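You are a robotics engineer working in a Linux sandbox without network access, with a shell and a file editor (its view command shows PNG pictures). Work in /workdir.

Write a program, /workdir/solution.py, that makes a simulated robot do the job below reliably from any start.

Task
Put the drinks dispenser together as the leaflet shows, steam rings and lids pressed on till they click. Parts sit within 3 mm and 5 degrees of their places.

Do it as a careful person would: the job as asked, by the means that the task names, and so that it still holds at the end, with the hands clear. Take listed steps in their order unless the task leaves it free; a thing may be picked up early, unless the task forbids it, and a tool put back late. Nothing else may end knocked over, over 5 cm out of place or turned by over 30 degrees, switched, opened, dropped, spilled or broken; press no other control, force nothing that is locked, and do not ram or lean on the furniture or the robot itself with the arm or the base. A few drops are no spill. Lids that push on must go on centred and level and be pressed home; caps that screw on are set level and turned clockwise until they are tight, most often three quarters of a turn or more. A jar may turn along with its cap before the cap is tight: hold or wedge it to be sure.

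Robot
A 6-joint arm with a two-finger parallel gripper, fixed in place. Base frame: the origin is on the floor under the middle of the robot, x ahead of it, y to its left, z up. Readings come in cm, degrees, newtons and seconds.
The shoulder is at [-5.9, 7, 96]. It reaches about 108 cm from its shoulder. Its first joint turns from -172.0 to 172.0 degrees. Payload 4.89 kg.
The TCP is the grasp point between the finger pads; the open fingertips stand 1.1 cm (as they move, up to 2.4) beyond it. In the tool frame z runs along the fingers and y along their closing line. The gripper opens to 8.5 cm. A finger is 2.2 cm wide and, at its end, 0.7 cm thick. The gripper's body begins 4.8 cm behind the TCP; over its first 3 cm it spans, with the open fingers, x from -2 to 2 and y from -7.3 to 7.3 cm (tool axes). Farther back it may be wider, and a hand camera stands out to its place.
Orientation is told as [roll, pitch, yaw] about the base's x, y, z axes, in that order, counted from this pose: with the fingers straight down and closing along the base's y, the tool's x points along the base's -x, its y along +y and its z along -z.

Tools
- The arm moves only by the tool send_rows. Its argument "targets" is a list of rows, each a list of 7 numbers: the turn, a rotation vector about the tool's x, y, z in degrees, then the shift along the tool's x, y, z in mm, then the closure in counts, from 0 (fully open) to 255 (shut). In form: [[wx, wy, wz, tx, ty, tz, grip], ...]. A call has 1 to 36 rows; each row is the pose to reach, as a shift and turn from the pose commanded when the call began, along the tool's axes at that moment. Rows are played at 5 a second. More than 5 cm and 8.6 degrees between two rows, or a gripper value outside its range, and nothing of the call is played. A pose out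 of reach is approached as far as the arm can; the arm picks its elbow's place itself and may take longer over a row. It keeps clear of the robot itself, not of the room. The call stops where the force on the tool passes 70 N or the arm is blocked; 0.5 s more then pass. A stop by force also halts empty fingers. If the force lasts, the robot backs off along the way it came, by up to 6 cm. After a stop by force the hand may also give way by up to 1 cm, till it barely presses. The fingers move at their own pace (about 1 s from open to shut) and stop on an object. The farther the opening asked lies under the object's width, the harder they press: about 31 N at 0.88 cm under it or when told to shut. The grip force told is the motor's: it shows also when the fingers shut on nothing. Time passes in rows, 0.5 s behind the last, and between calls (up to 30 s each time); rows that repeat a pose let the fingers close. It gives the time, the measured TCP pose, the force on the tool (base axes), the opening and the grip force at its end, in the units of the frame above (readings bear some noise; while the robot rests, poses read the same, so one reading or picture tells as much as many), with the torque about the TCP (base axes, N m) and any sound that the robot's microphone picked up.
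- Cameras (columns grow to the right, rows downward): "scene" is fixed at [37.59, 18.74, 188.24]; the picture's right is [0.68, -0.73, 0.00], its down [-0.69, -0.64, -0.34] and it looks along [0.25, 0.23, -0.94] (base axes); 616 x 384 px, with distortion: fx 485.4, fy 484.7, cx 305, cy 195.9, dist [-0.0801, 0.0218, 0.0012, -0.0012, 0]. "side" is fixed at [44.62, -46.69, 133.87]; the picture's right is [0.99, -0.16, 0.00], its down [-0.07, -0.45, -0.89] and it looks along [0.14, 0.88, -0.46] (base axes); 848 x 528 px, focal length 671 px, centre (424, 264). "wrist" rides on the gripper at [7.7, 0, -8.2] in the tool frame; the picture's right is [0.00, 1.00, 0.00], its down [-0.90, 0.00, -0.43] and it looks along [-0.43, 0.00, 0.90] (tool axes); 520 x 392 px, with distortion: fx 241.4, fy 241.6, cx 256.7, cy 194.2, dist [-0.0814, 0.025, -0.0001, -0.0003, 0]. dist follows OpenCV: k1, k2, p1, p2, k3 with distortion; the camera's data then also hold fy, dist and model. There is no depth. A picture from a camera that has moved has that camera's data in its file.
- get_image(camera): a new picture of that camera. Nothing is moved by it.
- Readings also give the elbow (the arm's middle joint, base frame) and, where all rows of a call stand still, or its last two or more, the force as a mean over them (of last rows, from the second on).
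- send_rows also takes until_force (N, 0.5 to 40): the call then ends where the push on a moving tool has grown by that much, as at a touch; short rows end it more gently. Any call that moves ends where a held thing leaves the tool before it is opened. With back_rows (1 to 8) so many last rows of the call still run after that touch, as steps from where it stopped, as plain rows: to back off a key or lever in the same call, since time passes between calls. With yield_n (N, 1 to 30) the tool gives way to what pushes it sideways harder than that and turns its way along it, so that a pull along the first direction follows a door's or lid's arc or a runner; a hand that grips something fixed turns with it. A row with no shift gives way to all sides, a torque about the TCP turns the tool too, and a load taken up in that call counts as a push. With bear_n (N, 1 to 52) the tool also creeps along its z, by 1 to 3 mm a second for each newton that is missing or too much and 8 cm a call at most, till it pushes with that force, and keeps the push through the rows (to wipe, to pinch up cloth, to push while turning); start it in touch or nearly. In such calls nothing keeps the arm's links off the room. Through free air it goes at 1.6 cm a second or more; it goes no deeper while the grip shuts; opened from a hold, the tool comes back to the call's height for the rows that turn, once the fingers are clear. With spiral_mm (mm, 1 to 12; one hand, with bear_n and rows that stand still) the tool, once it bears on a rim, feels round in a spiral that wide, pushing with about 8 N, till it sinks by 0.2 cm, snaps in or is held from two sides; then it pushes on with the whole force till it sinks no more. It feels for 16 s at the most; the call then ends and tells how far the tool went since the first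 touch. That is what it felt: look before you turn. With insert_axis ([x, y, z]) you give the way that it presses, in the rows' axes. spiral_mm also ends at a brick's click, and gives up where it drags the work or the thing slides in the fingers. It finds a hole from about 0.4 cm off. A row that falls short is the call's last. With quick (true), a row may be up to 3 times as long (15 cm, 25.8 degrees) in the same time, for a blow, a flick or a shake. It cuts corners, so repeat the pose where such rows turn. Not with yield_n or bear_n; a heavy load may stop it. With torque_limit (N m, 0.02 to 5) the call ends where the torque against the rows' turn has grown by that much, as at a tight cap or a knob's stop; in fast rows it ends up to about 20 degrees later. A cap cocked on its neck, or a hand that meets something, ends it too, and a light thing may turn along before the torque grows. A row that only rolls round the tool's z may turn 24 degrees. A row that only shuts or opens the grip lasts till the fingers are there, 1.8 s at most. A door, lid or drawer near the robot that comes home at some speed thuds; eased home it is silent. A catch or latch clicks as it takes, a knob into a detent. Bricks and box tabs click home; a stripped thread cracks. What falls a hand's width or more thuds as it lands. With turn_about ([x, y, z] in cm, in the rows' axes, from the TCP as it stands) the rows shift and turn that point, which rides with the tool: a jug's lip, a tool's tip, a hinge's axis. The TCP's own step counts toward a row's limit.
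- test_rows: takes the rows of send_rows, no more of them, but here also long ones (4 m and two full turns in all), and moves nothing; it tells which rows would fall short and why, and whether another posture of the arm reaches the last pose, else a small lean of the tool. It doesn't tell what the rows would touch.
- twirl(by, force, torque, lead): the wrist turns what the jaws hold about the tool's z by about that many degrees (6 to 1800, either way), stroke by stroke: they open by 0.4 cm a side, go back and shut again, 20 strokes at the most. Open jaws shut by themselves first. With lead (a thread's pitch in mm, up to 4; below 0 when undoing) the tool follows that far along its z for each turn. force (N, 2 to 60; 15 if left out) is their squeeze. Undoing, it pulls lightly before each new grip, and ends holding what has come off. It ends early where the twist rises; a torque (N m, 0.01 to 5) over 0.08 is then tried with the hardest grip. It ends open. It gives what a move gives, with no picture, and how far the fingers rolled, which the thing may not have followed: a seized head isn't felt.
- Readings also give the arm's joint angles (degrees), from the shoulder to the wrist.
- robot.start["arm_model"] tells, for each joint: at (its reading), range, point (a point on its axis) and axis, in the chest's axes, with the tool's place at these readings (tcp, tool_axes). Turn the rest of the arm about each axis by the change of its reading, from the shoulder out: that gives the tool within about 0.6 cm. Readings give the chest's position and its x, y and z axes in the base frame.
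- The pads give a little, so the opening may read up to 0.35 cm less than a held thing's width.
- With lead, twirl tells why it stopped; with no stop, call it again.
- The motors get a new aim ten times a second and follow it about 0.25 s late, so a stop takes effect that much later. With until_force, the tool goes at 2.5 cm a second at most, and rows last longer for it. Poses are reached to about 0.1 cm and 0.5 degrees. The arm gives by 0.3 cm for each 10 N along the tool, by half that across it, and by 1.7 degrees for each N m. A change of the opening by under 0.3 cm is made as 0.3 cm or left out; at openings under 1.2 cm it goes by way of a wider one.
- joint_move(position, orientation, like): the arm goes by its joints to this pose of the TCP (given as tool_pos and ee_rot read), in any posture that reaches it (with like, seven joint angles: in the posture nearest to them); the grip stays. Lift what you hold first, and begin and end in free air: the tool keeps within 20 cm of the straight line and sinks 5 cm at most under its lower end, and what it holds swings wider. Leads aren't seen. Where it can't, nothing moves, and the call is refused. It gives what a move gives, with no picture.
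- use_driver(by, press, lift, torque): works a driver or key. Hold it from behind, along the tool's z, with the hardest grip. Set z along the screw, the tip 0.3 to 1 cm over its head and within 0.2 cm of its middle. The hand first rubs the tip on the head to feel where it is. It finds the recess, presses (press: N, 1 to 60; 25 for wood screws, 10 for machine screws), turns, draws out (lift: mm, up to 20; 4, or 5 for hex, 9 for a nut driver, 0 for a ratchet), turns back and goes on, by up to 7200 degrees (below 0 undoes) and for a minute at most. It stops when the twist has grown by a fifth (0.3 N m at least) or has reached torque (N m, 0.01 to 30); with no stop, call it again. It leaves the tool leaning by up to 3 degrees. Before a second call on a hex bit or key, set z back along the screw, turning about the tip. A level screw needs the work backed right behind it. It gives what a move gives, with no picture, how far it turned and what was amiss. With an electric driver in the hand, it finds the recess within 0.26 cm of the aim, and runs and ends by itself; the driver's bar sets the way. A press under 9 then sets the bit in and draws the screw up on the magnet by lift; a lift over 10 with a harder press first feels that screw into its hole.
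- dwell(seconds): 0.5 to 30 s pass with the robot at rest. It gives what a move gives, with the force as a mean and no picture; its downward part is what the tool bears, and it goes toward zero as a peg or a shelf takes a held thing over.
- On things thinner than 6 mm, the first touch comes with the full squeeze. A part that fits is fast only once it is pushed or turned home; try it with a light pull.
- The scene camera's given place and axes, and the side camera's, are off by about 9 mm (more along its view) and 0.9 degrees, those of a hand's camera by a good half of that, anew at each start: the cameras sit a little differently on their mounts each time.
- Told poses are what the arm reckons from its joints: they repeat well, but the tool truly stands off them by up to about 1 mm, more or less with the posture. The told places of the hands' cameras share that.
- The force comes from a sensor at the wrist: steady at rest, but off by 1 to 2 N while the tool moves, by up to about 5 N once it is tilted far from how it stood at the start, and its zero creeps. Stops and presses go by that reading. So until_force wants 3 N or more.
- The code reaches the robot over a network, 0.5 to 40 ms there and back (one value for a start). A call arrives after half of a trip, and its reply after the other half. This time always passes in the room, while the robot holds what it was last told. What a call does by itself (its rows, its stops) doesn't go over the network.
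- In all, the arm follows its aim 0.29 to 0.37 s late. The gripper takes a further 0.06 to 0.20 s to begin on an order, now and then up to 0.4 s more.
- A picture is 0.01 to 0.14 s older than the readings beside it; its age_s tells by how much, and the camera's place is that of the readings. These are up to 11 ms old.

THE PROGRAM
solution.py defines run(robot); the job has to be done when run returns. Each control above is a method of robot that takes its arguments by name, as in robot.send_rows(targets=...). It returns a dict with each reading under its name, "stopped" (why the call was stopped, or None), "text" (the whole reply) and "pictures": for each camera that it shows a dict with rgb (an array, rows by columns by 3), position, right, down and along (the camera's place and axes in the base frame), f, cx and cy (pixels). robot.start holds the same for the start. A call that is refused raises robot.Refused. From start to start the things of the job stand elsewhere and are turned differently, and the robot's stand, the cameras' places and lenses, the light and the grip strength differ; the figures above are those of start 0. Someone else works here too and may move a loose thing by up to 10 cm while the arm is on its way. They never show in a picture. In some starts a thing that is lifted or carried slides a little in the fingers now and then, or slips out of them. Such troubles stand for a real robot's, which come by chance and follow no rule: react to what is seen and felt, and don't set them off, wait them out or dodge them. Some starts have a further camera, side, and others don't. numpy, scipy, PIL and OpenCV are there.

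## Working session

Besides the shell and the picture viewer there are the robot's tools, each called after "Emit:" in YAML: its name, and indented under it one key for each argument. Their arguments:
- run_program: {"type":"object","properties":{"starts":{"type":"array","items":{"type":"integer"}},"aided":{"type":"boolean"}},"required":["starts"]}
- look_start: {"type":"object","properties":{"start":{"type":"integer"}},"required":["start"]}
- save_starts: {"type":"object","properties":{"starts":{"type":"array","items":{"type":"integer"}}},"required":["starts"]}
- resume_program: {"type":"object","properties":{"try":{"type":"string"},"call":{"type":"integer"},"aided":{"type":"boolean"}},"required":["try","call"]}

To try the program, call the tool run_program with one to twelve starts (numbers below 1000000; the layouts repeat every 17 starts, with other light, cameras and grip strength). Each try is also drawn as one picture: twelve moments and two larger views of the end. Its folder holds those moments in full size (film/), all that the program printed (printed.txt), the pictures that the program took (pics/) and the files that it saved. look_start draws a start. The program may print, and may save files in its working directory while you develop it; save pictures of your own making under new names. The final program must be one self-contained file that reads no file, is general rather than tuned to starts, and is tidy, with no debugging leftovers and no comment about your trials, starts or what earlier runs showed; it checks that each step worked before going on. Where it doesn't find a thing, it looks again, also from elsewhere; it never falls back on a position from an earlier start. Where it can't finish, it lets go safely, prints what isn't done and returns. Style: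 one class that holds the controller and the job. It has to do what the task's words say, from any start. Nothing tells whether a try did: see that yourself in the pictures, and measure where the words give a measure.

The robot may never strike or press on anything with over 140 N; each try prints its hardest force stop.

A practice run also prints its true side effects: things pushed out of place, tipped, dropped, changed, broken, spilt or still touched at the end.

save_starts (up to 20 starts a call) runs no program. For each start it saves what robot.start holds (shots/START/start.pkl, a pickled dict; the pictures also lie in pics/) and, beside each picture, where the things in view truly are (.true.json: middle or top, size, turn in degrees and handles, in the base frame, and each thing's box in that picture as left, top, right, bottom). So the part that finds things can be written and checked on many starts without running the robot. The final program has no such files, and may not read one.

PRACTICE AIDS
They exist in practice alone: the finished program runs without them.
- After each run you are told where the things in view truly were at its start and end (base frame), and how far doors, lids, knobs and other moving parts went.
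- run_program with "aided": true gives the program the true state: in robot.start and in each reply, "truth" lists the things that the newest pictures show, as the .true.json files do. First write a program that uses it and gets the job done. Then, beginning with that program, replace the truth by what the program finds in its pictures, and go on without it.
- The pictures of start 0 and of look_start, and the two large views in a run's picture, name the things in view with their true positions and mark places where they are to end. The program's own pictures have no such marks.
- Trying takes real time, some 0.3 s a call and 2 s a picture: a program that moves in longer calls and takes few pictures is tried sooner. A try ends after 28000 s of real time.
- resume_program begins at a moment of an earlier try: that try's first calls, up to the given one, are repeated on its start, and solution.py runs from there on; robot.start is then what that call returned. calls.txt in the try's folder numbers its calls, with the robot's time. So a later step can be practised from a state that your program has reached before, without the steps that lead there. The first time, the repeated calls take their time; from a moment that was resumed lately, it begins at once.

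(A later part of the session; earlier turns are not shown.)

```bash
cd /workdir && cat src/a_geometry.py src/b_shapes.py; cat dev/build.py
```

```text
"""Assembles the drinks dispenser in the leaflet's order.

Lengths are in cm, poses are 4 x 4 matrices in the robot's base frame. Every thing has a small solid model.
The models are fitted to the edges in the wrist camera's pictures, and they also serve to choose grips and paths
that touch nothing.
"""
from collections import namedtuple
from contextlib import suppress
from functools import partial
from itertools import islice, permutations, product
from types import SimpleNamespace

import cv2
import numpy as np
from scipy import ndimage
from scipy.spatial import ConvexHull
from scipy.spatial.transform import Rotation

X, Y, Z = np.eye(3)


# ---------------------------------------------------------------- poses

def norm(v):
    return np.linalg.norm(v, axis=-1)


def unit(v):
    return v / np.maximum(norm(v), 1e-9)[..., None]


def frame(rotation=np.eye(3), place=(0, 0, 0)):
    rotation, place = np.asarray(rotation, float), np.asarray(place, float)
    pose = np.zeros(np.broadcast_shapes(rotation.shape[:-2], place.shape[:-1]) + (4, 4))
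    pose[..., :3, :3], pose[..., :3, 3], pose[..., 3, 3] = rotation, place, 1
    return pose


def shift(*place):
    return frame(place=place[0] if len(place) == 1 else place)


def turn(axis, degrees):
    return frame(Rotation.from_rotvec(np.multiply.outer(np.radians(degrees), axis)).as_matrix())


def twist(step):
    """The pose for a shift (first three) and a rotation vector (last three)."""
    return frame(Rotation.from_rotvec(step[3:]).as_matrix(), step[:3])


def untwist(pose):
    return np.concatenate([pose[..., :3, 3], Rotation.from_matrix(pose[..., :3, :3]).as_rotvec()], -1)


def inverse(pose):
    back = np.swapaxes(pose[..., :3, :3], -1, -2)
    return frame(back, -(back @ pose[..., :3, 3:])[..., 0])


def moved(pose, points):
    return points @ np.swapaxes(pose[..., :3, :3], -1, -2) + pose[..., None, :3, 3]


def angle_between(a, b):
    return np.degrees(np.arccos(np.clip((a * b).sum(-1), -1, 1)))


def heading(pose):
    return np.degrees(np.arctan2(pose[1, 0], pose[0, 0]))


def stood(pose, level):
    """The pose, set upright at this height."""
    return shift(*pose[:2, 3], level) @ turn(Z, heading(pose))


def bearing(degrees):
    a = np.radians(degrees)
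    return np.stack([np.cos(a), np.sin(a), 0 * a], -1)


def blend(start, end, shares):
    """Poses on the straight way from start to end."""
    swing = Rotation.from_matrix(end[:3, :3] @ start[:3, :3].T).as_rotvec()
    shares = np.asarray(shares, float)[:, None]
    return frame(Rotation.from_rotvec(shares * swing).as_matrix() @ start[:3, :3],
                 start[:3, 3] + shares * (end[:3, 3] - start[:3, 3]))


def gaps(path):
    """Shift and turn (degrees) between the poses of a path."""
    steps = untwist(inverse(path[:-1]) @ path[1:])
    return norm(steps[:, :3]), np.degrees(norm(steps[:, 3:]))


def line(*poses, step=0.5):
    path = [poses[0][None]]
    for start, end in zip(poses, poses[1:]):
        far, swing = gaps(np.array([start, end]))
        count = int(max(far[0] / step, swing[0] / (4 * step))) + 1
        path.append(blend(start, end, np.arange(1, count + 1) / count))
    return np.concatenate(path)


# ---------------------------------------------------------------- the arm and the hand

UPPER_ARM, FOREARM, SIDE_STEP, WRIST_LINK, HAND_LENGTH = 42.5, 39.2, 13.4, 10.0, 24.2
FULL_STRETCH = 81.4
FULL_OPENING = 8.5
FINGERS_DOWN = np.diag([-1.0, 1.0, -1.0])
CAMERA_MOUNT = frame(np.array([[0, 1, 0], [-0.9031, 0, -0.4294], [-0.4294, 0, 0.9031]]).T, (7.7, 0, -8.2))


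def posture(poses, shoulder):
    """For tool poses: base turn, reach and height of the wrist, slope of the wrist link, wrist bend, tool roll."""
    along = poses[..., :3, 2]
    wrist = poses[..., :3, 3] - HAND_LENGTH * along - shoulder
    base = np.arctan2(wrist[..., 1], wrist[..., 0]) - np.arcsin(SIDE_STEP / np.maximum(norm(wrist[..., :2]), 14))
    out, across = bearing(np.degrees(base)), bearing(np.degrees(base) + 90)
    link = unit(np.cross(along, across))
    inner = wrist - WRIST_LINK * link
    return np.stack([base, (inner * out).sum(-1), inner[..., 2], np.arctan2(link[..., 2], (link * out).sum(-1)),
                     np.radians(angle_between(along, across)),
                     np.arctan2((poses[..., :3, 1] * link).sum(-1), -(poses[..., :3, 0] * link).sum(-1))], -1)


def arm_frames(q, shoulder):
    """For postures: the tool pose and the points elbow, forearm's end, wrist, hand's root."""
    base, reach, height, slope, bend, roll = (q[..., i, None] for i in range(6))
    out, across = bearing(np.degrees(q[..., 0])), bearing(np.degrees(q[..., 0]) + 90)
    link = np.cos(slope) * out + np.sin(slope) * Z
    along = np.cos(bend) * across + np.sin(bend) * np.cross(across, link)
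    tool_x = np.sin(roll) * np.cross(link, along) - np.cos(roll) * link
    inner = shoulder + reach * out + height * Z
    root = inner + SIDE_STEP * across + WRIST_LINK * link
    span = np.hypot(reach, height)
    lean = np.arctan2(height, reach) + np.arccos(np.clip(
        (UPPER_ARM ** 2 + span ** 2 - FOREARM ** 2) / (2 * UPPER_ARM * span), -1, 1))
    elbow = shoulder + UPPER_ARM * (np.cos(lean) * out + np.sin(lean) * Z)
    pose = frame(np.stack([tool_x, np.cross(along, tool_x), along], -1), root + HAND_LENGTH * along)
    return pose, elbow, inner, inner + SIDE_STEP * across, root


def stretch(q):
    return np.hypot(q[..., 1], q[..., 2])


def reachable(q):
    return ((stretch(q) < FULL_STRETCH) & (q[..., 1] > 17) & (abs(q[..., 0]) < np.radians(165))
            & (abs(q[..., 3]) < np.radians(80)) & (abs(q[..., 4] - np.pi / 2) < np.radians(72))
            & (abs(q[..., 5]) < np.radians(170)))


def fingertip(opening):
    """How far the fingertips stand beyond the TCP."""
    return np.sqrt(5.714 ** 2 - (opening / 2 - 0.49) ** 2) - 3.203


def hand_balls(opening):
    """Balls (x, y, z, radius) that fill the hand at this opening, in the tool frame. The pads come first."""
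    half, tip = opening / 2, fingertip(opening)
    inner, outer = np.array([half + 0.75, tip - 4.45]), np.array([half + 2.55, tip - 5.1])
    knuckle = np.array([np.interp(opening, (0, 5), (5.7, 6.25)), np.interp(opening, (0, 5.25, 8.5), (-6.5, -7.7, -8.95))])
    finger = [(x, half + 0.35, tip - back, 0.35) for x in (-0.75, 0, 0.75) for back in np.arange(0.35, 3.75, 0.6)]
    finger += [(x, half + y, tip, 0) for x in (-1.1, 0, 1.1) for y in (0, 0.7)]
    finger += [(x, half + 0.82, tip - back, 0.5) for x in (-0.55, 0.55) for back in (1.1, 1.9, 2.7, 3.5)]
    for start, end, count, wide, radius in ((inner, outer, 3, 0.7, 0.7), (inner, (1.3, -7.75), 4, 1.15, 0.7),
                                            (outer, knuckle, 5, 0.55, 0.75), (knuckle, (3, -10), 3, 0.5, 0.9)):
        finger += [(x, y, z, radius) for y, z in np.linspace(start, end, count) for x in (-wide, wide)]
    rest = [(0, y, -6.45, 1.55) for y in (-1.3, 0, 1.3)] + [(0, y, -8.4, 2) for y in (-2.5, 0, 2.5)]
    rest += [(0, 0, z, 4) for z in (-12.8, -15, -18)] + [(0, 0, -21, 4.6), (8.15, 0, -10, 2), (5.8, 0, -11.2, 1.2)]
    rest += [(-4.4, y, z, 1.6) for y in (-0.7, 0.7) for z in (-9.7, -11.4)]
    return np.concatenate([np.stack([finger, np.multiply(finger, (1, -1, 1, 1))], 1).reshape(-1, 4), rest])


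# ---------------------------------------------------------------- solid models

def block(x, y, z):
    """A box from three ranges; a single number stands for plus and minus that much."""
    return np.array([(-a, a) if np.isscalar(a) else sorted(a) for a in (x, y, z)], float).T


def corners(box):
    return np.array(list(product(*box.T)))


def lattice(low, high, step):
    axes = [(a + b) / 2 + step * (np.arange(n) - (n - 1) / 2)
            for a, b in zip(low, high) for n in [int((b - a) / step + 1e-6) + 1]]
    return np.stack(np.meshgrid(*axes, indexing="ij"), -1).reshape(-1, len(axes))


def box_distance(boxes, points):
    beyond = abs(points[..., None, :] - boxes.mean(-2)) - np.ptp(boxes, axis=-2) / 2
    return norm(np.maximum(beyond, 0)) + np.minimum(beyond.max(-1), 0)


def distance(shape, points):
    """Signed distance of points (n x 3, in the shape's frame) from its surface."""
    found = box_distance(shape.boxes, points).min(1, initial=np.inf)
    if len(shape.profile):
        start, side = shape.profile, np.roll(shape.profile, -1, 0) - shape.profile
        flat = np.stack([norm(points[:, :2]), points[:, 2]], -1)[:, None] - start
        share = np.clip((flat * side).sum(-1) / (side * side).sum(-1), 0, 1)
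        level = flat[..., 1] / np.where(side[:, 1] == 0, 1e-12, side[:, 1])
        crossed = ((flat[..., 1] < 0) != (flat[..., 1] < side[:, 1])) & (flat[..., 0] < level * side[:, 0])
        found = np.minimum(found, norm(flat - share[..., None] * side).min(1) * (1 - 2 * (crossed.sum(1) % 2)))
    return found


def pierces(boxes, eye, rays):
    """Which boxes each ray meets between the eye and its end."""
    near, far = 0, 1
    for axis in range(3):
        a, b = (boxes[:, :, axis].T - eye[axis])[:, None] / (rays[:, axis, None] + 1e-12)
        near, far = np.maximum(near, np.minimum(a, b)), np.minimum(far, np.maximum(a, b))
    return near < far


def blocks(shape, eye, rays):
    """Whether the shape lies on each ray, between the eye and the ray's end."""
    met = pierces(shape.bounds[None], eye, rays)[:, 0]
    if not met.any():
        return met
    rays = rays[met]
    hit = pierces(shape.boxes, eye, rays).any(1)
    if len(shape.profile):
        (r0, z0), (dr, dz) = shape.profile.T, (np.roll(shape.profile, -1, 0) - shape.profile).T
        dz = np.where(dz == 0, 1e-3, dz)
        radius, growth = dz * r0 + dr * (eye[2] - z0), dr * rays[:, 2:]
        a = dz ** 2 * (rays[:, :2] ** 2).sum(1)[:, None] - growth ** 2
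        b = dz ** 2 * (rays[:, :2] @ eye[:2])[:, None] - radius * growth
        square = b * b - a * (dz ** 2 * (eye[:2] @ eye[:2]) - radius ** 2)
        for sign in (-1, 1):
            at = (sign * np.sqrt(np.maximum(square, 0)) - b) / np.where(a == 0, 1e-12, a)
            share = (eye[2] + at * rays[:, 2:] - z0) / dz
            hit |= ((square > 0) & (at > 0) & (at < 1) & (share >= 0) & (share <= 1)).any(1)
    met[met] = hit
    return met


def along_line(start, end, step):
    count = int(norm(end - start) / step) + 1
    points = start + (np.arange(count) + 0.5)[:, None] / count * (end - start)
    return np.stack([points, np.tile(unit(end - start), (count, 1))], 1)


def along_circle(centre, radius, step):
    angles = np.linspace(0, 360, 4 * int(1.5 * radius / step + 2), endpoint=False)
    return np.stack([centre + radius * bearing(angles), bearing(angles + 90)], 1)


def along_box(box, step):
    ends = corners(box)
    return np.concatenate([along_line(a, b, step) for a in ends for b in ends
                           if (b > a).sum() == 1 and (b >= a).all()])


def some(points, count):
    return points[np.random.default_rng(0).permutation(len(points))[:count]]


def solid(name, boxes=(), profile=(), marks=(), step=0.35, rests=(), leans=(), alike=()):
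    """A model from boxes and a (radius, height) profile round the z axis.

    Marks are further edges on its faces. Rests and leans are the turns from upright (axis, degrees) in which it
    may lie on the flat or be propped up. Alike are the moves after which it looks nearly the same.
    It holds its edges (points with their directions), points on its skin and the corners of its convex pieces.
    """
    shape = SimpleNamespace(name=name, boxes=np.reshape(boxes, (-1, 2, 3)), profile=np.reshape(profile, (-1, 2)),
                            step=step, rests=[np.eye(4)] + [turn(*tip) for tip in rests], alike=[np.eye(4), *alike])
    shape.tips = shape.rests + [turn(*tip) for tip in leans]
    shape.round = len(shape.profile) > 0 and shape.profile[:, 0].max() > 1
    edges = [along_circle(z * Z, r, step) for r, z in shape.profile if r > 0]
    for box in shape.boxes:
        points, ways = along_box(box, step).swapaxes(0, 1)
        across, up = np.roll(ways, 1, 1), np.roll(ways, 2, 1)
        filled = sum(distance(shape, points + 0.03 * (a * across + b * up)) < 0 for a in (-1, 1) for b in (-1, 1))
        edges.append(np.stack([points, ways], 1)[filled % 2 == 1])
    shape.rim = np.concatenate([np.concatenate(edges)[:, 0]] + [corners(box) for box in shape.boxes])
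    shape.edges = np.concatenate(edges + list(marks))
    shape.bounds = np.array([shape.rim.min(0), shape.rim.max(0)])
    shape.middle, shape.radius = shape.bounds.mean(0), norm(shape.rim - shape.bounds.mean(0)).max()
    skin = [along_circle(z * Z, r, 2 * step)[:, 0] for ends in zip(shape.profile, np.roll(shape.profile, -1, 0))
            for r, z in along_line(*ends, 2 * step)[:, 0] if r > 0]
    for (low, high), axis in product(shape.boxes, np.eye(3, dtype=bool)):
        inner = lattice(low, np.maximum(low, high - step), 2 * step) + np.minimum(step, high - low) / 2
        skin += [np.unique(np.where(axis, side, inner), axis=0) for side in (low, high)]
    skin = np.concatenate(skin)
    shape.skin = skin[distance(shape, skin) > -0.01]
    ring = bearing(np.arange(0, 360, 30))
    shape.pieces = [corners(box) for box in shape.boxes] + [
        np.concatenate([r0 * ring + z0 * Z, r1 * ring + z1 * Z])
        for (r0, z0), (r1, z1) in zip(shape.profile, shape.profile[1:]) if z1 > z0]
    return shape


PITCH = 7.8
HOLE_Y, SEAT_Y, BAY_Y = -4.5, 3.9, -5.03
FLOOR_Z, SHELF_Z, TOP_Z, RAIL_Z = 1.2, 11.7, 15.0, 15.75
LANES = (-PITCH, 0.0, PITCH)
SIDES = (-1, 1)
LEANS = [(X, a) for a in (25, 50, 130, 155)]
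LONG_LEANS = [(X, 25), (Y, 12), (Y, 30), (Y, 55), (Y, 75)]

BODY = solid(
    "body", step=0.7,
    boxes=[block(11.92, (-0.7, 8.25), (0, TOP_Z)), block(12, (-8.2, -0.7), (0, FLOOR_Z)),
           block(12, (-7.9, -0.7), (10.5, SHELF_Z)), block(10.15, (-2.1, -0.7), (FLOOR_Z, 2.1))]
    + [block((10.15 * s, 10.95 * s), (-8.2, -0.7), (FLOOR_Z, 2.1)) for s in SIDES]
    + [block((x + 2.78 * s, x + 3.18 * s), (SEAT_Y - 3, SEAT_Y + 3), (TOP_Z, RAIL_Z)) for x in LANES for s in SIDES]
    + [block((x - 2.2, x + 2.2), (SEAT_Y + 3.68 * s, SEAT_Y + 4.08 * s), (TOP_Z, RAIL_Z)) for x in LANES for s in SIDES],
    marks=[along_circle(np.array([x, HOLE_Y, SHELF_Z]), 0.95, 0.25) for x in LANES]
    + [along_box(block((x - 1.8, x + 1.8), (SEAT_Y - 1.4, SEAT_Y + 1.4), (15.02, 15.02)), 0.7) for x in LANES])
PAN = solid(
    "drip pan", step=0.5, leans=[(axis, a * s) for axis, a in LONG_LEANS for s in SIDES],
    boxes=[block(9.96, 2.77, (0, 0.3)), block(1.73, (-7.16, -2.77), (0.22, 1.22))]
    + [block(9.96, (2.54 * s, 2.77 * s), (0, 1.4)) for s in SIDES]
    + [block((9.74 * s, 9.96 * s), 2.77, (0, 1.4)) for s in SIDES])
GRID = solid(
    "drip grid", step=0.5, leans=LONG_LEANS, alike=[shift(0, y, 0) for y in (-2, -1, 1, 2)],
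    boxes=[block(10, (y - 0.27, y + 0.27), (0.54, 1.08)) for y in np.arange(-2.5, 3)]
    + [block((x - 0.28, x + 0.28), 2.35, (0, 0.54)) for x in (-9.28, 0, 9.28)])
NOZZLE = solid(
    "nozzle", step=0.25, rests=[(X, 76), (X, 180)], leans=LEANS + [(X, 100)],
    profile=[(0.39, 0), (0.84, 0.12), (0.85, 2.2), (1.39, 2.26), (1.39, 3.13), (0.39, 3.2)])
FUNNEL = solid(
    "funnel", rests=[(X, 71.6), (X, 180)], leans=LEANS + [(X, 100)],
    profile=[(1.5, 0), (1.8, 0), (1.8, 1.3), (2.6, 2.4), (2.6, 3.4), (2.3, 3.4), (2.3, 2.4), (1.5, 1.3), (0.5, 1.3),
             (0.5, 1.0), (1.5, 1.0)])
RING = solid(
    "steam ring", rests=[(X, 90), (X, 180)], leans=LEANS, alike=[shift(0, 0, 1.97) @ turn(X, 180)],
    profile=[(1.92, 0), (2.22, 0), (2.22, 0.6), (2.6, 0.64), (2.6, 1.33), (1.31, 1.38), (1.31, 0.6), (1.92, 0.6)])
CANISTER = solid(
    "canister", step=0.45, rests=[(Y, 90), (Y, -90), (X, -90), (X, 180)], leans=[(X, 125), (X, 15)],
    boxes=[block(2.66, 3.56, (0, 0.3)), block(0.88, (-9.16, -3.56), (1.72, 2.65))]
    + [block(2.66, (3.35 * s, 3.56 * s), (0, 6.6)) for s in SIDES]
    + [block((2.45 * s, 2.66 * s), 3.56, (0, 6.6)) for s in SIDES],
    profile=[(0, 0.3), (0.24, 0.3), (0.24, 1.72), (0, 1.72)])
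STIRRER = solid(
    "stirrer", step=0.3, rests=[(X, 90), (X, 103)], leans=LEANS + [(X, 70)], alike=turn(Z, (30, 60)),
    boxes=[block((0.6 * s, 1.9 * s), 0.14, (0.4, 2.35)) for s in SIDES]
    + [block(0.14, (0.6 * s, 1.9 * s), (0.4, 2.35)) for s in SIDES],
    profile=[(0.35, 0), (1.9, 0), (1.9, 0.4), (0.7, 0.4), (0.7, 5.57), (0, 5.7), (0, 1.6), (0.35, 1.6)])
LID = solid(
    "lid", rests=[(Y, 90), (Y, -90), (X, 180), (Y, 152), (Y, -152)], leans=[(X, 20), (Y, 20), (X, 80)],
    boxes=[block(2.28, 3.2, (0, 0.63)), block(2.66, 3.57, (0.63, 1.38)), block(0.45, 1.75, (1.38, 2.57))])
HOLDER = solid("holder", profile=[(0.96, 0), (1.65, 0), (1.65, 1.15), (0.96, 1.15)])
HOLDER_PLACES = ((-11, 6.8, 1), (-5.8, 6.8, 1), (8, 6.8, 1))
BOARD = solid("board", step=1.0, boxes=[block(14, 16.5, (0, 1))])
LEAFLET = solid("leaflet", step=1.5, boxes=[block(21, (0, 30), (0, 0.1))])
LEAFLET.tips = [turn(X, 60)]
import glob,sys
def source(): return ''.join(open(f).read() for f in sorted(glob.glob('/workdir/src/*.py')))
if __name__=='__main__':
    extra=''.join(open(f).read() for f in sys.argv[1:])
    open('/workdir/solution.py','w').write(source()+extra)
```

```bash
cd /workdir && cat src/c_vision.py
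```

```text
# ---------------------------------------------------------------- pictures

COLOURS = ("table", "board", "grey", "white", "paper", "dark", "blue", "red", "orange", "brown", "green")
FLAVOURS = ("orange", "brown", "green")
WOOD = np.array([1, 0.84, 0.47])


def hues(light):
    hue, saturation, value = cv2.split(cv2.cvtColor(light.astype(np.float32), cv2.COLOR_RGB2HSV))
    return (hue + 40) % 360 - 40, saturation, value, saturation * value


def white_balance(views):
    """Gains that bring the table's wood to a fixed colour."""
    light = np.concatenate([view.light[view.clear][::7] for view in views])[None]
    hue, saturation, value, _ = hues(light)
    wood = (hue > 34) & (hue < 75) & (saturation > 0.35) & (value > 0.08)
    unclipped = light[wood & (value < 0.95)]
    return WOOD / np.median(unclipped / unclipped[:, :1], 0) / np.median(value[wood])


def excess_blur(views):
    """How much wider than one pixel the strongest edges are."""
    ratios = []
    for view in views:
        grey = view.light.mean(2)
        fine, coarse = (norm(np.dstack(np.gradient(image))) for image in (grey, cv2.GaussianBlur(grey, (0, 0), 1.5)))
        strong = view.clear & (coarse > np.quantile(coarse[view.clear], 0.99))
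        ratios.append((fine[strong] / coarse[strong]).mean())
    return np.sqrt(np.clip(1.5 ** 2 / max(np.median(ratios) ** 2 - 1, 0.1) - 1, 0.02, 2))


def sharpen(view, blur):
    blurred = view.light
    for _ in range(5):
        view.light = view.light + cv2.GaussianBlur(blurred - cv2.GaussianBlur(view.light, (0, 0), blur), (0, 0), 0.6 * blur)


def classify(view, gains):
    """Marks each pixel with one bit for each colour that it may have."""
    hue, saturation, value, chroma = hues(cv2.GaussianBlur(view.light, (0, 0), 0.5) * gains)

    def tinted(low, high, least):
        return (hue > low) & (hue <= high) & (saturation > least)

    grey, vivid = saturation < 0.36, (chroma > 0.44) | ((saturation > 0.955) & (chroma > 0.08))
    masks = (tinted(37, 65, 0.3), tinted(24, 37, 0.3) & ~vivid | tinted(28, 37, 0.3), grey, grey & (value > 0.1),
             (saturation < 0.25) & (value > 0.3), value < 0.3, tinted(200, 245, 0.42), tinted(-15, 7, 0.7) & (chroma > 0.03),
             tinted(7, 26, 0.4) & vivid, tinted(4, 21, 0.2) & ~vivid, tinted(85, 175, 0.25))
    view.colours = sum(mask.astype(np.uint16) << bit for bit, mask in enumerate(masks))


def has_colour(view, pixels, *names):
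    return pick(view.colours, pixels) & sum(1 << COLOURS.index(name) for name in names) > 0


def project(view, points):
    """Pixels of points in the base frame; those outside the lens's field go far off the picture."""
    local = (points - view.pose[:3, 3]) @ view.pose[:3, :3]
    depth = np.maximum(local[..., 2], 1e-3)
    x, y = local[..., 0] / depth, local[..., 1] / depth
    square = x * x + y * y
    k1, k2, p1, p2 = view.distortion[:4]
    gain = 1 + square * (k1 + square * k2)
    bent = np.stack([x * gain + 2 * p1 * x * y + p2 * (square + 2 * x * x),
                     y * gain + 2 * p2 * x * y + p1 * (square + 2 * y * y)], -1)
    return np.where((square < 2.6)[..., None], bent * view.focal + view.centre, -1000)


def make_view(picture, opening, correction):
    """A wrist picture with its lens, its corrected pose and the mask of what the hand leaves clear."""
    axes = Rotation.from_matrix(np.transpose([picture[k] for k in ("right", "down", "along")])).as_matrix()
    rgb = np.asarray(picture["rgb"], np.float32)
    view = SimpleNamespace(light=cv2.GaussianBlur((rgb / 255) ** 2.2, (0, 0), 0.5),
                           focal=np.array([picture["f"], picture.get("fy", picture["f"])]),
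                           centre=np.array([picture["cx"], picture["cy"]]), distortion=picture.get("dist", [0] * 4),
                           told=frame(axes, picture["position"]), pose=CAMERA_MOUNT @ correction)
    clear = np.zeros(rgb.shape[:2], np.uint8)
    clear[4:-4, 4:-4] = 1
    balls = hand_balls(opening)
    depths = (balls[:, :3] - view.pose[:3, 3]) @ view.pose[:3, 2]
    for pixel, size in zip(project(view, balls[:, :3]), view.focal[0] * (balls[:, 3] + 0.15) / np.maximum(depths, 1)):
        cv2.circle(clear, tuple(pixel.astype(int).tolist()), int(size), 0, -1)
    view.clear, view.pose = clear > 0, view.told @ correction
    return view


def pick(image, pixels):
    column, row = np.moveaxis(np.clip(np.rint(pixels), 0, np.array(image.shape[1::-1]) - 1).astype(int), -1, 0)
    return image[row, column]


def hidden(view, points, things, slack=0.1):
    """Which points are covered by the things."""
    eye = view.pose[:3, 3]
    rays = points - eye
    rays = rays * (1 - slack / norm(rays))[:, None]
    covered = np.zeros(len(points), bool)
    for thing in things:
        axes = thing.pose[:3, :3]
        covered |= blocks(thing.shape, (eye - thing.pose[:3, 3]) @ axes, rays @ axes)
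    return covered


def outline(shape, eye):
    """The shape's edges and the limbs of its round faces as seen from the eye, in its own frame."""
    found = [shape.edges]
    for (r0, z0), (r1, z1) in zip(shape.profile, shape.profile[1:]):
        if z1 > z0:
            cosine = (r0 + (r1 - r0) / (z1 - z0) * (eye[2] - z0)) / max(norm(eye[:2]), 1e-6)
            for side in SIDES if abs(cosine) < 1 else ():
                out = bearing(np.degrees(np.arctan2(eye[1], eye[0]) + side * np.arccos(cosine)))
                found.append(along_line(r0 * out + z0 * Z, r1 * out + z1 * Z, 0.7 * shape.step))
    return np.concatenate(found)


def match_edges(view, thing, others, reach):
    """Looks for the thing's visible edges within reach (pixels) of where its pose puts them.

    Gives the edges' points, their normals in the picture, the offsets to the steps found and their strengths.
    """
    edges = outline(thing.shape, moved(inverse(thing.pose), view.pose[None, :3, 3])[0])
    points, ways = moved(thing.pose, edges[:, 0]), edges[:, 1] @ thing.pose[:3, :3].T
    pixels = project(view, points)
    seen = pick(view.clear, pixels) & (abs((ways * unit(points - view.pose[:3, 3])).sum(1)) < 0.97)
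    seen[seen] = ~hidden(view, points[seen], [thing] + others)
    points, ways, pixels = points[seen], ways[seen], pixels[seen]
    if not len(points):
        return points, pixels, np.zeros(0), np.zeros(0)
    tangents = unit(project(view, points + 0.02 * ways) - pixels)
    normals = tangents[:, ::-1] * (1, -1)
    offsets = np.arange(-reach - 1, reach + 1.1, 0.5)
    strips = (pixels[:, None] + normals[:, None] * offsets[:, None]).astype(np.float32)
    light = sum(cv2.remap(view.light, strips + np.float32(s * tangents[:, None]), None, cv2.INTER_CUBIC)
                for s in (-1, 0, 1)) / 3
    steps = norm(light[:, 2:] - light[:, :-2])
    before, here, after = steps[:, :-2], steps[:, 1:-1], steps[:, 2:]
    contrast = here / (norm(light[:, 2:-2]) + 0.01) ** 0.7 * (here >= before) * (here > after)
    offsets = offsets[2:-2]
    best = np.arange(len(points)), (np.sqrt(contrast) * np.exp(-(offsets / reach) ** 2)).argmax(1)
    fine = 0.25 * (before[best] - after[best]) / np.minimum(before[best] - 2 * here[best] + after[best], -1e-9)
    return points, normals, (offsets[best[1]] + fine) * (contrast[best] > 0), np.clip(contrast[best] / 0.12 - 0.2, 0, 1)


def edge_equations(view, thing, others, reach, pivot):
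    """Linear equations for a small move of the thing (about the pivot, base axes) and of the camera (its own axes).

    Each row is six terms for the thing, six for the camera, the offset in pixels and the edge's weight.
    """
    points, normals, offsets, weights = match_edges(view, thing, others, reach)
    local = (points - view.pose[:3, 3]) @ view.pose[:3, :3]
    slope = view.focal[0] / local[:, 2:] * np.column_stack([normals, -(normals * local[:, :2]).sum(1) / local[:, 2]])
    pull = slope @ view.pose[:3, :3].T
    return np.column_stack([pull, np.cross(points - pivot, pull), -slope, -np.cross(local, slope), offsets, weights])


def solve(terms, offsets, weights, reach, stiffness, drift):
    """The robust least-squares step, with a spring that pulls back the drift so far."""
    step = np.zeros(terms.shape[1])
    for _ in range(5):
        trust = 0.3 * weights / (1 + ((terms @ step - offsets) / (0.3 * reach)) ** 2) / reach
        step = np.linalg.solve(terms.T @ (terms * trust[:, None]) + stiffness, terms.T @ (trust * offsets) - stiffness @ drift)
    return step


def middle(thing):
    return thing.pose[:3, :3] @ thing.shape.middle + thing.pose[:3, 3]


def put(thing, pose):
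    return SimpleNamespace(**{**vars(thing), "pose": pose})


def without(things, *left_out):
    return [thing for thing in things if not any(thing is other for other in left_out)]


def such(things, shape, colour):
    return [thing for thing in things if thing.shape is shape and thing.colour == colour]


def nudged(thing, step, pivot):
    return put(thing, shift(pivot) @ twist(step) @ shift(-pivot) @ thing.pose)


def springs(spread, axes=np.eye(3)):
    """The stiffness for these spreads (cm, then degrees) along and about the axes."""
    both = np.kron(np.eye(2), axes)
    return both @ np.diag(np.concatenate([spread[:3], np.radians(spread[3:])]) ** -2.0) @ both.T


def in_front(view, thing, others):
    """Those of the others that may cover the thing in this view."""
    rays = np.array([middle(t) for t in [thing] + others]) - view.pose[:3, 3]
    sizes = np.degrees(np.arcsin(np.minimum(np.array([t.shape.radius + 0.5 for t in [thing] + others]) / norm(rays), 1)))
    return [t for t, near in zip(others, angle_between(rays[1:], rays[0]) < sizes[0] + sizes[1:]) if near]


def fit_together(things, views, others, stiffness, reaches):
    """The things, moved as one until their edges lie on those in the pictures."""
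    covers, drift = [in_front(view, things[0], others) for view in views], np.zeros(6)
    for reach in reaches:
        pivot = middle(things[0])
        rows = np.concatenate([np.zeros((0, 14))] + [edge_equations(view, thing, cover + without(things, thing), reach, pivot)
                                                     for view, cover in zip(views, covers) for thing in things])
        step = solve(rows[:, :6], rows[:, 12], rows[:, 13], reach, stiffness, drift)
        things, drift = [nudged(thing, step, pivot) for thing in things], drift + step
    return things


def fit(thing, views, others, stiffness, reaches=(5, 3, 2, 1.5, 1.5)):
    return fit_together([thing], views, others, stiffness, reaches)[0]


def calibrate(body, views, correction):
    """Fits the body and the camera's place on the hand together. Gives both, and corrects the views."""
    stiffness = np.diag(np.concatenate([np.diag(springs((5, 5, 5, 0.02, 0.02, 20))), np.diag(springs((1, 1, 1, 1, 1, 1)))]))
    for reach in (14, 14, 10, 10, 7, 7, 5, 4, 3, 2, 1.5, 1.5):
        rows = np.concatenate([edge_equations(view, body, [], reach, middle(body)) for view in views])
        drift = np.concatenate([np.zeros(6), untwist(correction)])
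        step = solve(rows[:, :12], rows[:, 12], rows[:, 13], reach, stiffness, drift)
        body, correction = nudged(body, step[:6], middle(body)), correction @ twist(step[6:])
        for view in views:
            view.pose = view.told @ correction
    return body, correction


def sightings(view, points, colour, things):
    """Which points are in sight and show the colour, and which are in sight."""
    pixels = project(view, points)
    seen = pick(view.clear, pixels)
    seen[seen] = ~hidden(view, points[seen], things)
    return seen & has_colour(view, pixels, *colour.split()), seen


def judge(thing, views, others, reach=1.5, by_colour=True):
    """Notes how well the pictures bear the thing out: its match (0 to 1) and the weight of its evidence."""
    good = edges = coloured = spots = 0
    skin = moved(thing.pose, thing.shape.skin)
    for view in views:
        cover = in_front(view, thing, others)
        _, _, offsets, weights = match_edges(view, thing, cover, reach)
        good, edges = good + (weights * np.exp(-(offsets / (0.6 * reach)) ** 2)).sum(), edges + len(weights)
        yes, seen = sightings(view, skin, thing.colour, [thing] + cover)
        coloured, spots = coloured + yes.sum(), spots + seen.sum()
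    thing.match = good / (edges + 10) * (min(1, 0.35 + coloured / (spots + 3)) if by_colour else 1)
    thing.evidence = (thing.match - 0.25) * edges ** 0.5
    return thing


def strongest(things):
    return max(things, key=lambda thing: thing.evidence)


def better(expected, other, margin=0.08):
    """The thing as expected, unless the other matches clearly better."""
    return other if other.match > expected.match + margin else expected


# ---------------------------------------------------------------- finding things

SURE, CONFIRMED, LIKELY, FAINT = 0.52, 0.42, 0.3, 0.22
AMPLE = 4


def inset(table, points):
    """How far points lie inside the table's edge."""
    return -(points[..., :2] @ table.sides[:, :2].T + table.sides[:, 2]).max(-1)


def support(table, points):
    """The height of the table or board under each point."""
    level = np.full(points.shape[:-1], table.level)
    for board in table.boards:
        level += (abs(moved(inverse(board.pose), points)[..., :2]) < BOARD.bounds[1, :2]).all(-1)
    return level


def testimony(view, points, colour, things, table):
    """The weights for and against the colour at each point. Grey says little in front of what is grey itself."""
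    yes, seen = sightings(view, points, colour, things)
    against, weights = seen & ~yes, yes.astype(float)
    if table and colour in ("grey", "white"):
        eye = view.pose[:3, 3]
        ground = eye + (points[yes] - eye) * ((eye[2] - table.level) / np.maximum(eye[2] - points[yes, 2:], 1))
        weights[yes] = np.where((inset(table, ground) < 0.5) | hidden(view, ground, things), 0.1, 1)
    return weights, against


def votes(views, points, colour, things, table=None):
    """For each point, the share of the views with a sight of it that show the colour there."""
    flat = points.reshape(-1, 3)
    yes, no = sum((np.array(testimony(view, flat, colour, things, table)) for view in views), np.zeros((2, len(flat))))
    return (yes / (yes + no + 0.5)).reshape(points.shape[:-1])


def sheet_of(low, high, height, step):
    """A level lattice with two index axes."""
    points = lattice((*low, height), (*high, height), step)
    return points.reshape(len(np.unique(points[:, 0])), -1, 3)


def find_body(views, low, high):
    """The body, found by the row of coloured patches on its dark top."""
    grid = np.stack([sheet_of(low[:2], high[:2], z, 1.2) for z in np.arange(low[2], high[2], 1.5)])
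    green = ndimage.gaussian_filter(votes(views, grid, "green", []), 0.7)
    peaks = (green == ndimage.maximum_filter(green, 3)) & (green > 0.1)
    patches = np.array([(x, SEAT_Y, TOP_Z) for x in LANES])
    dark = np.concatenate([lattice((-11.7, y, z), (11.7, y, z), 3.9) for y, z in
                           ((7.2, TOP_Z), (0.5, TOP_Z), (-3, SHELF_Z), (-7, SHELF_Z))])
    found = []
    for place in grid[peaks][np.argsort(-green[peaks])[:12]]:
        poses = np.concatenate([shift(place) @ turn(Z, np.arange(0, 360, 3)) @ shift(-patch) for patch in patches])
        merit = (votes(views, moved(poses, patches), " ".join(FLAVOURS), []).mean(1)
                 * votes(views, moved(poses, dark), "dark", []).mean(1) ** 3)
        found.append((merit.max(), poses[merit.argmax()]))
    bodies = []
    for _, pose in sorted(found, key=lambda f: -f[0])[:3]:
        for body in (pose, pose @ shift(patches[1]) @ turn(Z, 180) @ shift(-patches[1])):
            body = SimpleNamespace(shape=BODY, colour="dark", pose=body)
            body = fit(body, views, [], springs((3, 3, 3, 0.02, 0.02, 10)), (12, 9, 7, 5, 4, 3))
            bodies.append(judge(body, views, [], 4))
    return max(bodies, key=lambda body: body.match, default=None)


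def find_table(views, body):
    """The convex polygon round all the wood that lies at the level of the body's foot."""
    grid = sheet_of(body.pose[:2, 3] - 90, body.pose[:2, 3] + 90, body.pose[2, 3], 0.8)
    wood = ndimage.binary_opening(votes(views, grid, "table board", [body]) > 0.7)
    labels, _ = ndimage.label(ndimage.binary_dilation(wood, iterations=3))
    points = grid[wood & (np.bincount(labels[wood], minlength=labels.max() + 1) > 400)[labels]][:, :2]
    return SimpleNamespace(level=body.pose[2, 3], sides=ConvexHull(points).equations, low=points.min(0), high=points.max(0),
                           boards=[])


def find_boards(views, things, table):
    """The two rectangles of darker wood on the table."""
    grid, around = sheet_of(table.low, table.high, table.level + 1, 0.5), sheet_of((-23, -23), (23, 23), 0, 0.5)
    darker = np.float32(votes(views, grid, "board", things) - votes(views, grid, "table", things))
    turns, boards = turn(Z, np.arange(0, 180, 2)), []
    masks = [(abs(moved(inverse(turned), around)[..., :2]) < BOARD.bounds[1, :2]).all(-1) for turned in turns]
    sums = np.array([cv2.filter2D(darker, -1, np.float32(mask / mask.sum()), borderType=cv2.BORDER_CONSTANT) for mask in masks])
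    while len(boards) < 2 and sums.max() > 0.25:
        yaw, *cell = np.unravel_index(sums.argmax(), sums.shape)
        place = grid[tuple(cell)]
        board = SimpleNamespace(shape=BOARD, colour="board", pose=shift(place - Z) @ turns[yaw])
        boards.append(fit(board, views, things, springs((0.3, 0.3, 0.005, 0.03, 0.03, 1)), (4, 3, 2, 1.5)))
        sums[:, norm(grid - place) < 27] = 0
    return boards


def best_views(views, place, things, count):
    """The nearest views with a free sight of the place."""
    around = place + lattice((-2, -2, 0), (2, 2, 0), 1)
    worth = [sightings(view, around, "grey", things)[1].mean() / norm(view.pose[:3, 3] - place) for view in views]
    return [views[i] for i in np.argsort(worth)[::-1][:count] if worth[i] > 0]


def blobs(shape, colour, views, things, table, grid):
    """Places on the grid where a thing of this colour and size may be, the likeliest first."""
    inside = (inset(table, grid) > 0) & (norm(grid[..., :2]) < 112 + shape.radius / 2)
    share = np.zeros(inside.shape)
    for thing in things:
        if thing.shape is LEAFLET:
            inside[inside] = distance(LEAFLET, moved(inverse(thing.pose), grid[inside])) > 2.5
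    share[inside] = votes(views, grid[inside], colour, things, table)
    size = np.ptp(shape.bounds, axis=0)[:2].min() / norm(grid[0, 1] - grid[0, 0])
    share = ndimage.gaussian_filter(share, 0.22 * size)
    peaks = (share == ndimage.maximum_filter(share, int(0.7 * size))) & (share > 0.15)
    return grid[peaks][np.argsort(-share[peaks])]


def coverage(shape, poses, moves, screens):
    """For each pose and move, how much of the colour the shape's outline covers on the screens, less the rest."""
    merit = np.zeros((len(poses), len(moves)))
    centre = poses[0, :3, :3] @ shape.middle + poses[0, :3, 3]
    for screen in screens:
        def cast(points):
            local = (points - screen.eye) @ screen.axes.T
            return local[..., :2] / local[..., 2:] * screen.scale

        half = int(1.2 * shape.radius / screen.step) + 2
        pieces = [np.int32(8 * (cast(moved(poses, piece)) - cast(centre) + half)) for piece in shape.pieces]
        for i in range(len(poses)):
            mask = np.zeros((2 * half + 1,) * 2, np.float32)
            for piece in pieces:
                cv2.fillConvexPoly(mask, cv2.convexHull(piece[i]), 1, shift=3)
            sums = cv2.matchTemplate(screen.weights, mask, cv2.TM_CCORR)
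            merit[i] += pick(sums, cast(centre + moves) + len(sums) // 2)
    return merit


def stances(shape, colour, views, things, table, place, level):
    """The poses near the place whose outlines cover the colour best: upright first, then the likeliest others."""
    step, play = 0.7 * shape.step, 0.5 * shape.radius + 0.8
    half = int((1.2 * shape.radius + 1.6 * play) / step) + 4
    screens = []
    for view in views:
        eye, ahead = view.pose[:3, 3], unit(place - view.pose[:3, 3])
        right = unit(np.cross(view.pose[:3, 1], ahead))
        axes = np.array([right, np.cross(ahead, right), ahead])
        rays = place - eye + step * lattice((-half, -half), (half, half), 1)[:, ::-1] @ axes[:2]
        yes, no = testimony(view, eye + rays * (eye[2] - place[2]) / np.maximum(-rays[:, 2:], 1), colour, things, table)
        screens.append(SimpleNamespace(eye=eye, axes=axes, step=step, scale=norm(place - eye) / step,
                                       weights=np.float32(yes - 0.8 * no).reshape(2 * half + 1, -1)))

    def best(tip):
        centre = np.array([*place[:2], level - moved(tip, shape.rim - shape.middle)[:, 2].min()])
        for yaws, span, gap in ((np.arange(0, 360, 15), play, 1.5 * step), (np.arange(-10, 11, 2), 4 * step, step)):
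            turned = turn(Z, yaws) @ tip
            moves = lattice((-span, -span, 0), (span, span, 0), gap)
            merit = coverage(shape, shift(centre) @ turned @ shift(-shape.middle), moves, screens)
            yaw, move = np.unravel_index(merit.argmax(), merit.shape)
            tip, centre = turned[yaw], centre + moves[move]
        return merit.max(), shift(centre) @ tip @ shift(-shape.middle)

    yield best(shape.tips[0])
    yield from sorted(map(best, shape.tips[1:]), key=lambda found: -found[0])[:3]


def tilt(thing):
    return angle_between(thing.pose[:3, 2], Z)


def aligned(pose, axis, towards):
    """The pose, turned about its origin by the least that brings an axis (base frame) to a new direction."""
    return frame(turn(unit(np.cross(axis, towards)), angle_between(axis, towards))[:3, :3] @ pose[:3, :3], pose[:3, 3])


def lowest(thing):
    return moved(thing.pose, thing.shape.rim)[:, 2].min()


def weigh(thing, views, others, table):
    """Judges the thing, and doubts it where it would hang in the air, reach into something or double a known one."""
    thing, height = judge(thing, views, others), lowest(thing) - table.level
    depth = overlap(thing, others, 0.7)
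    if height > 1.7 and depth == 0:
        thing.match *= 0.6
    if height > 1.7 and depth == 0 or depth > 0.9 or max(-height, overlap(thing, table.boards)) > 0.3:
        thing.evidence = min(thing.evidence, 0.6 * thing.evidence)
    if any(t.shape is thing.shape and norm(middle(t) - middle(thing)) < 0.4 * t.shape.radius for t in others):
        thing.match, thing.evidence = 0, -9
    return thing


def settle(thing, views, others, table):
    """Prefers the thing at rest on the table or a board, where the pictures allow that."""
    shape, up = thing.shape, thing.pose[2, :3]
    rests = np.array(shape.rests)[:, 2, :3]
    if shape.round:
        rests = np.column_stack([norm(rests[:, :2])[:, None] * unit(up[:2]), rests[:, 2]])
    rest = rests[np.argmax(rests @ up)]
    thing = weigh(thing, views, others, table)
    thing.flat = False
    flat = put(thing, aligned(thing.pose @ shift(shape.middle), thing.pose[:3, :3] @ rest, Z) @ shift(-shape.middle))
    drop = support(table, middle(flat)[None])[0] - lowest(flat)
    if angle_between(rest, up) > 14 or abs(drop) > 0.7:
        return thing
    flat = fit(put(flat, shift(drop * Z) @ flat.pose), views, others, springs((1, 1, 0.005, 0.03, 0.03, 10)), (3, 2, 1.5, 1.5))
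    flat = weigh(flat, views, others, table)
    flat.flat = True
    flat.evidence *= 1.5 if shape is PAN else 1.3 if rest[2] > 0.99 else 1.15
    return strongest([flat, thing])


def shake(thing, views, others, table):
    """Tries poses round the best one so far, for a long part that may lie across other things."""
    views = best_views(views, middle(thing), others, 6)
    thing = settle(put(thing, thing.pose), views, others, table)
    for step in np.random.default_rng(0).normal(size=(40, 6)) * (0.4, 0.7, 0.9, 0.2, 0.12, 0.05):
        if thing.match > SURE + 0.08:
            break
        start = put(thing, thing.pose @ twist(step))
        seen = fit(start, views, others, springs((1, 1, 1, 10, 10, 10)), (9, 6, 4, 3, 2, 1.5, 1.5))
        thing = strongest([thing, settle(seen, views, others, table)])
    return thing


def overlap(thing, others, margin=0.0):
    """How deep the thing, grown by the margin, reaches into the others."""
    skin = moved(thing.pose, thing.shape.skin)
    near = [t for t in others if norm(middle(t) - middle(thing)) < t.shape.radius + thing.shape.radius + margin]
    return max([0] + [margin + 1.5 * (t.shape is LEAFLET) - distance(t.shape, moved(inverse(t.pose), skin)).min() for t in near])


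def recognise(shape, colour, views, things, table, place, level):
    """The thing that best explains the pictures near the place."""
    views = best_views(views, place, things, 6 if shape.radius < 12 else 12)
    best = SimpleNamespace(shape=shape, colour=colour, pose=shift(place - shape.middle), match=0, evidence=-99, flat=False,
                           step=None, fast=False)
    near = [t for t in things if any(in_front(view, best, [t]) for view in views)]
    reaches = [20, 16, 12] * (shape is LEAFLET) + [max(1, 1.6 * shape.step) * r for r in (4, 3)] + [3, 2, 2, 1.5]
    for merit, pose in stances(shape, colour, views, near, table, place, level) if views else ():
        for change in shape.alike if merit > 0 else ():
            thing = fit(put(best, pose @ change), views, near, springs((1, 1, 0.6, 8, 8, 20)), reaches)
            best = strongest([best, settle(thing, views, near, table)])
        if best.match > SURE + 0.08:
            break
    return best


def search(shape, colour, views, things, table, low, high, count, level=None):
    """Up to so many such things between two corners, the best first: on the table and its boards, or at a level."""
    grid, height = sheet_of(low, high, 0, 1.5 * shape.step), moved(shape.tips[0], shape.middle[None])[0, 2]
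    grid[..., 2] = height + (support(table, grid) if level is None else level)
    found = []
    for place in blobs(shape, colour, views, things, table, grid)[:count + 10]:
        sure = [t for t in found if t.match > SURE]
        if len(sure) >= count:
            break
        if all(norm(middle(t) - place) > 0.7 * shape.radius for t in sure):
            found.append(recognise(shape, colour, views, things + sure, table, place, place[2] - height))
    kept = []
    for thing in sorted(found, key=lambda t: -t.evidence):
        apart = all(norm(middle(t) - middle(thing)) > 0.9 * shape.radius for t in kept)
        if thing.match > FAINT and apart and overlap(thing, things) < 0.5:
            kept.append(thing)
    return kept[:count]


def find_holders(views, boards, things):
    """The three holders for the nozzles, on whichever end of a board shows them."""
    rows = [[SimpleNamespace(shape=HOLDER, colour="table board", pose=board.pose @ turn(Z, yaw) @ shift(place))
             for place in HOLDER_PLACES] for board in boards for yaw in (0, 180)]
    for row in rows:
        for i, holder in enumerate(row):
            near = best_views(views, middle(holder), things, 5) or views[:1]
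            row[i] = judge(fit(holder, near, things, springs((0.3, 0.3, 0.02, 0.1, 0.1, 1)), (3, 2, 1.5)), near, things)
    best = max(rows, key=lambda row: sum(holder.match for holder in row), default=[])
    return best if sum(holder.match for holder in best) > 1.1 else []
```

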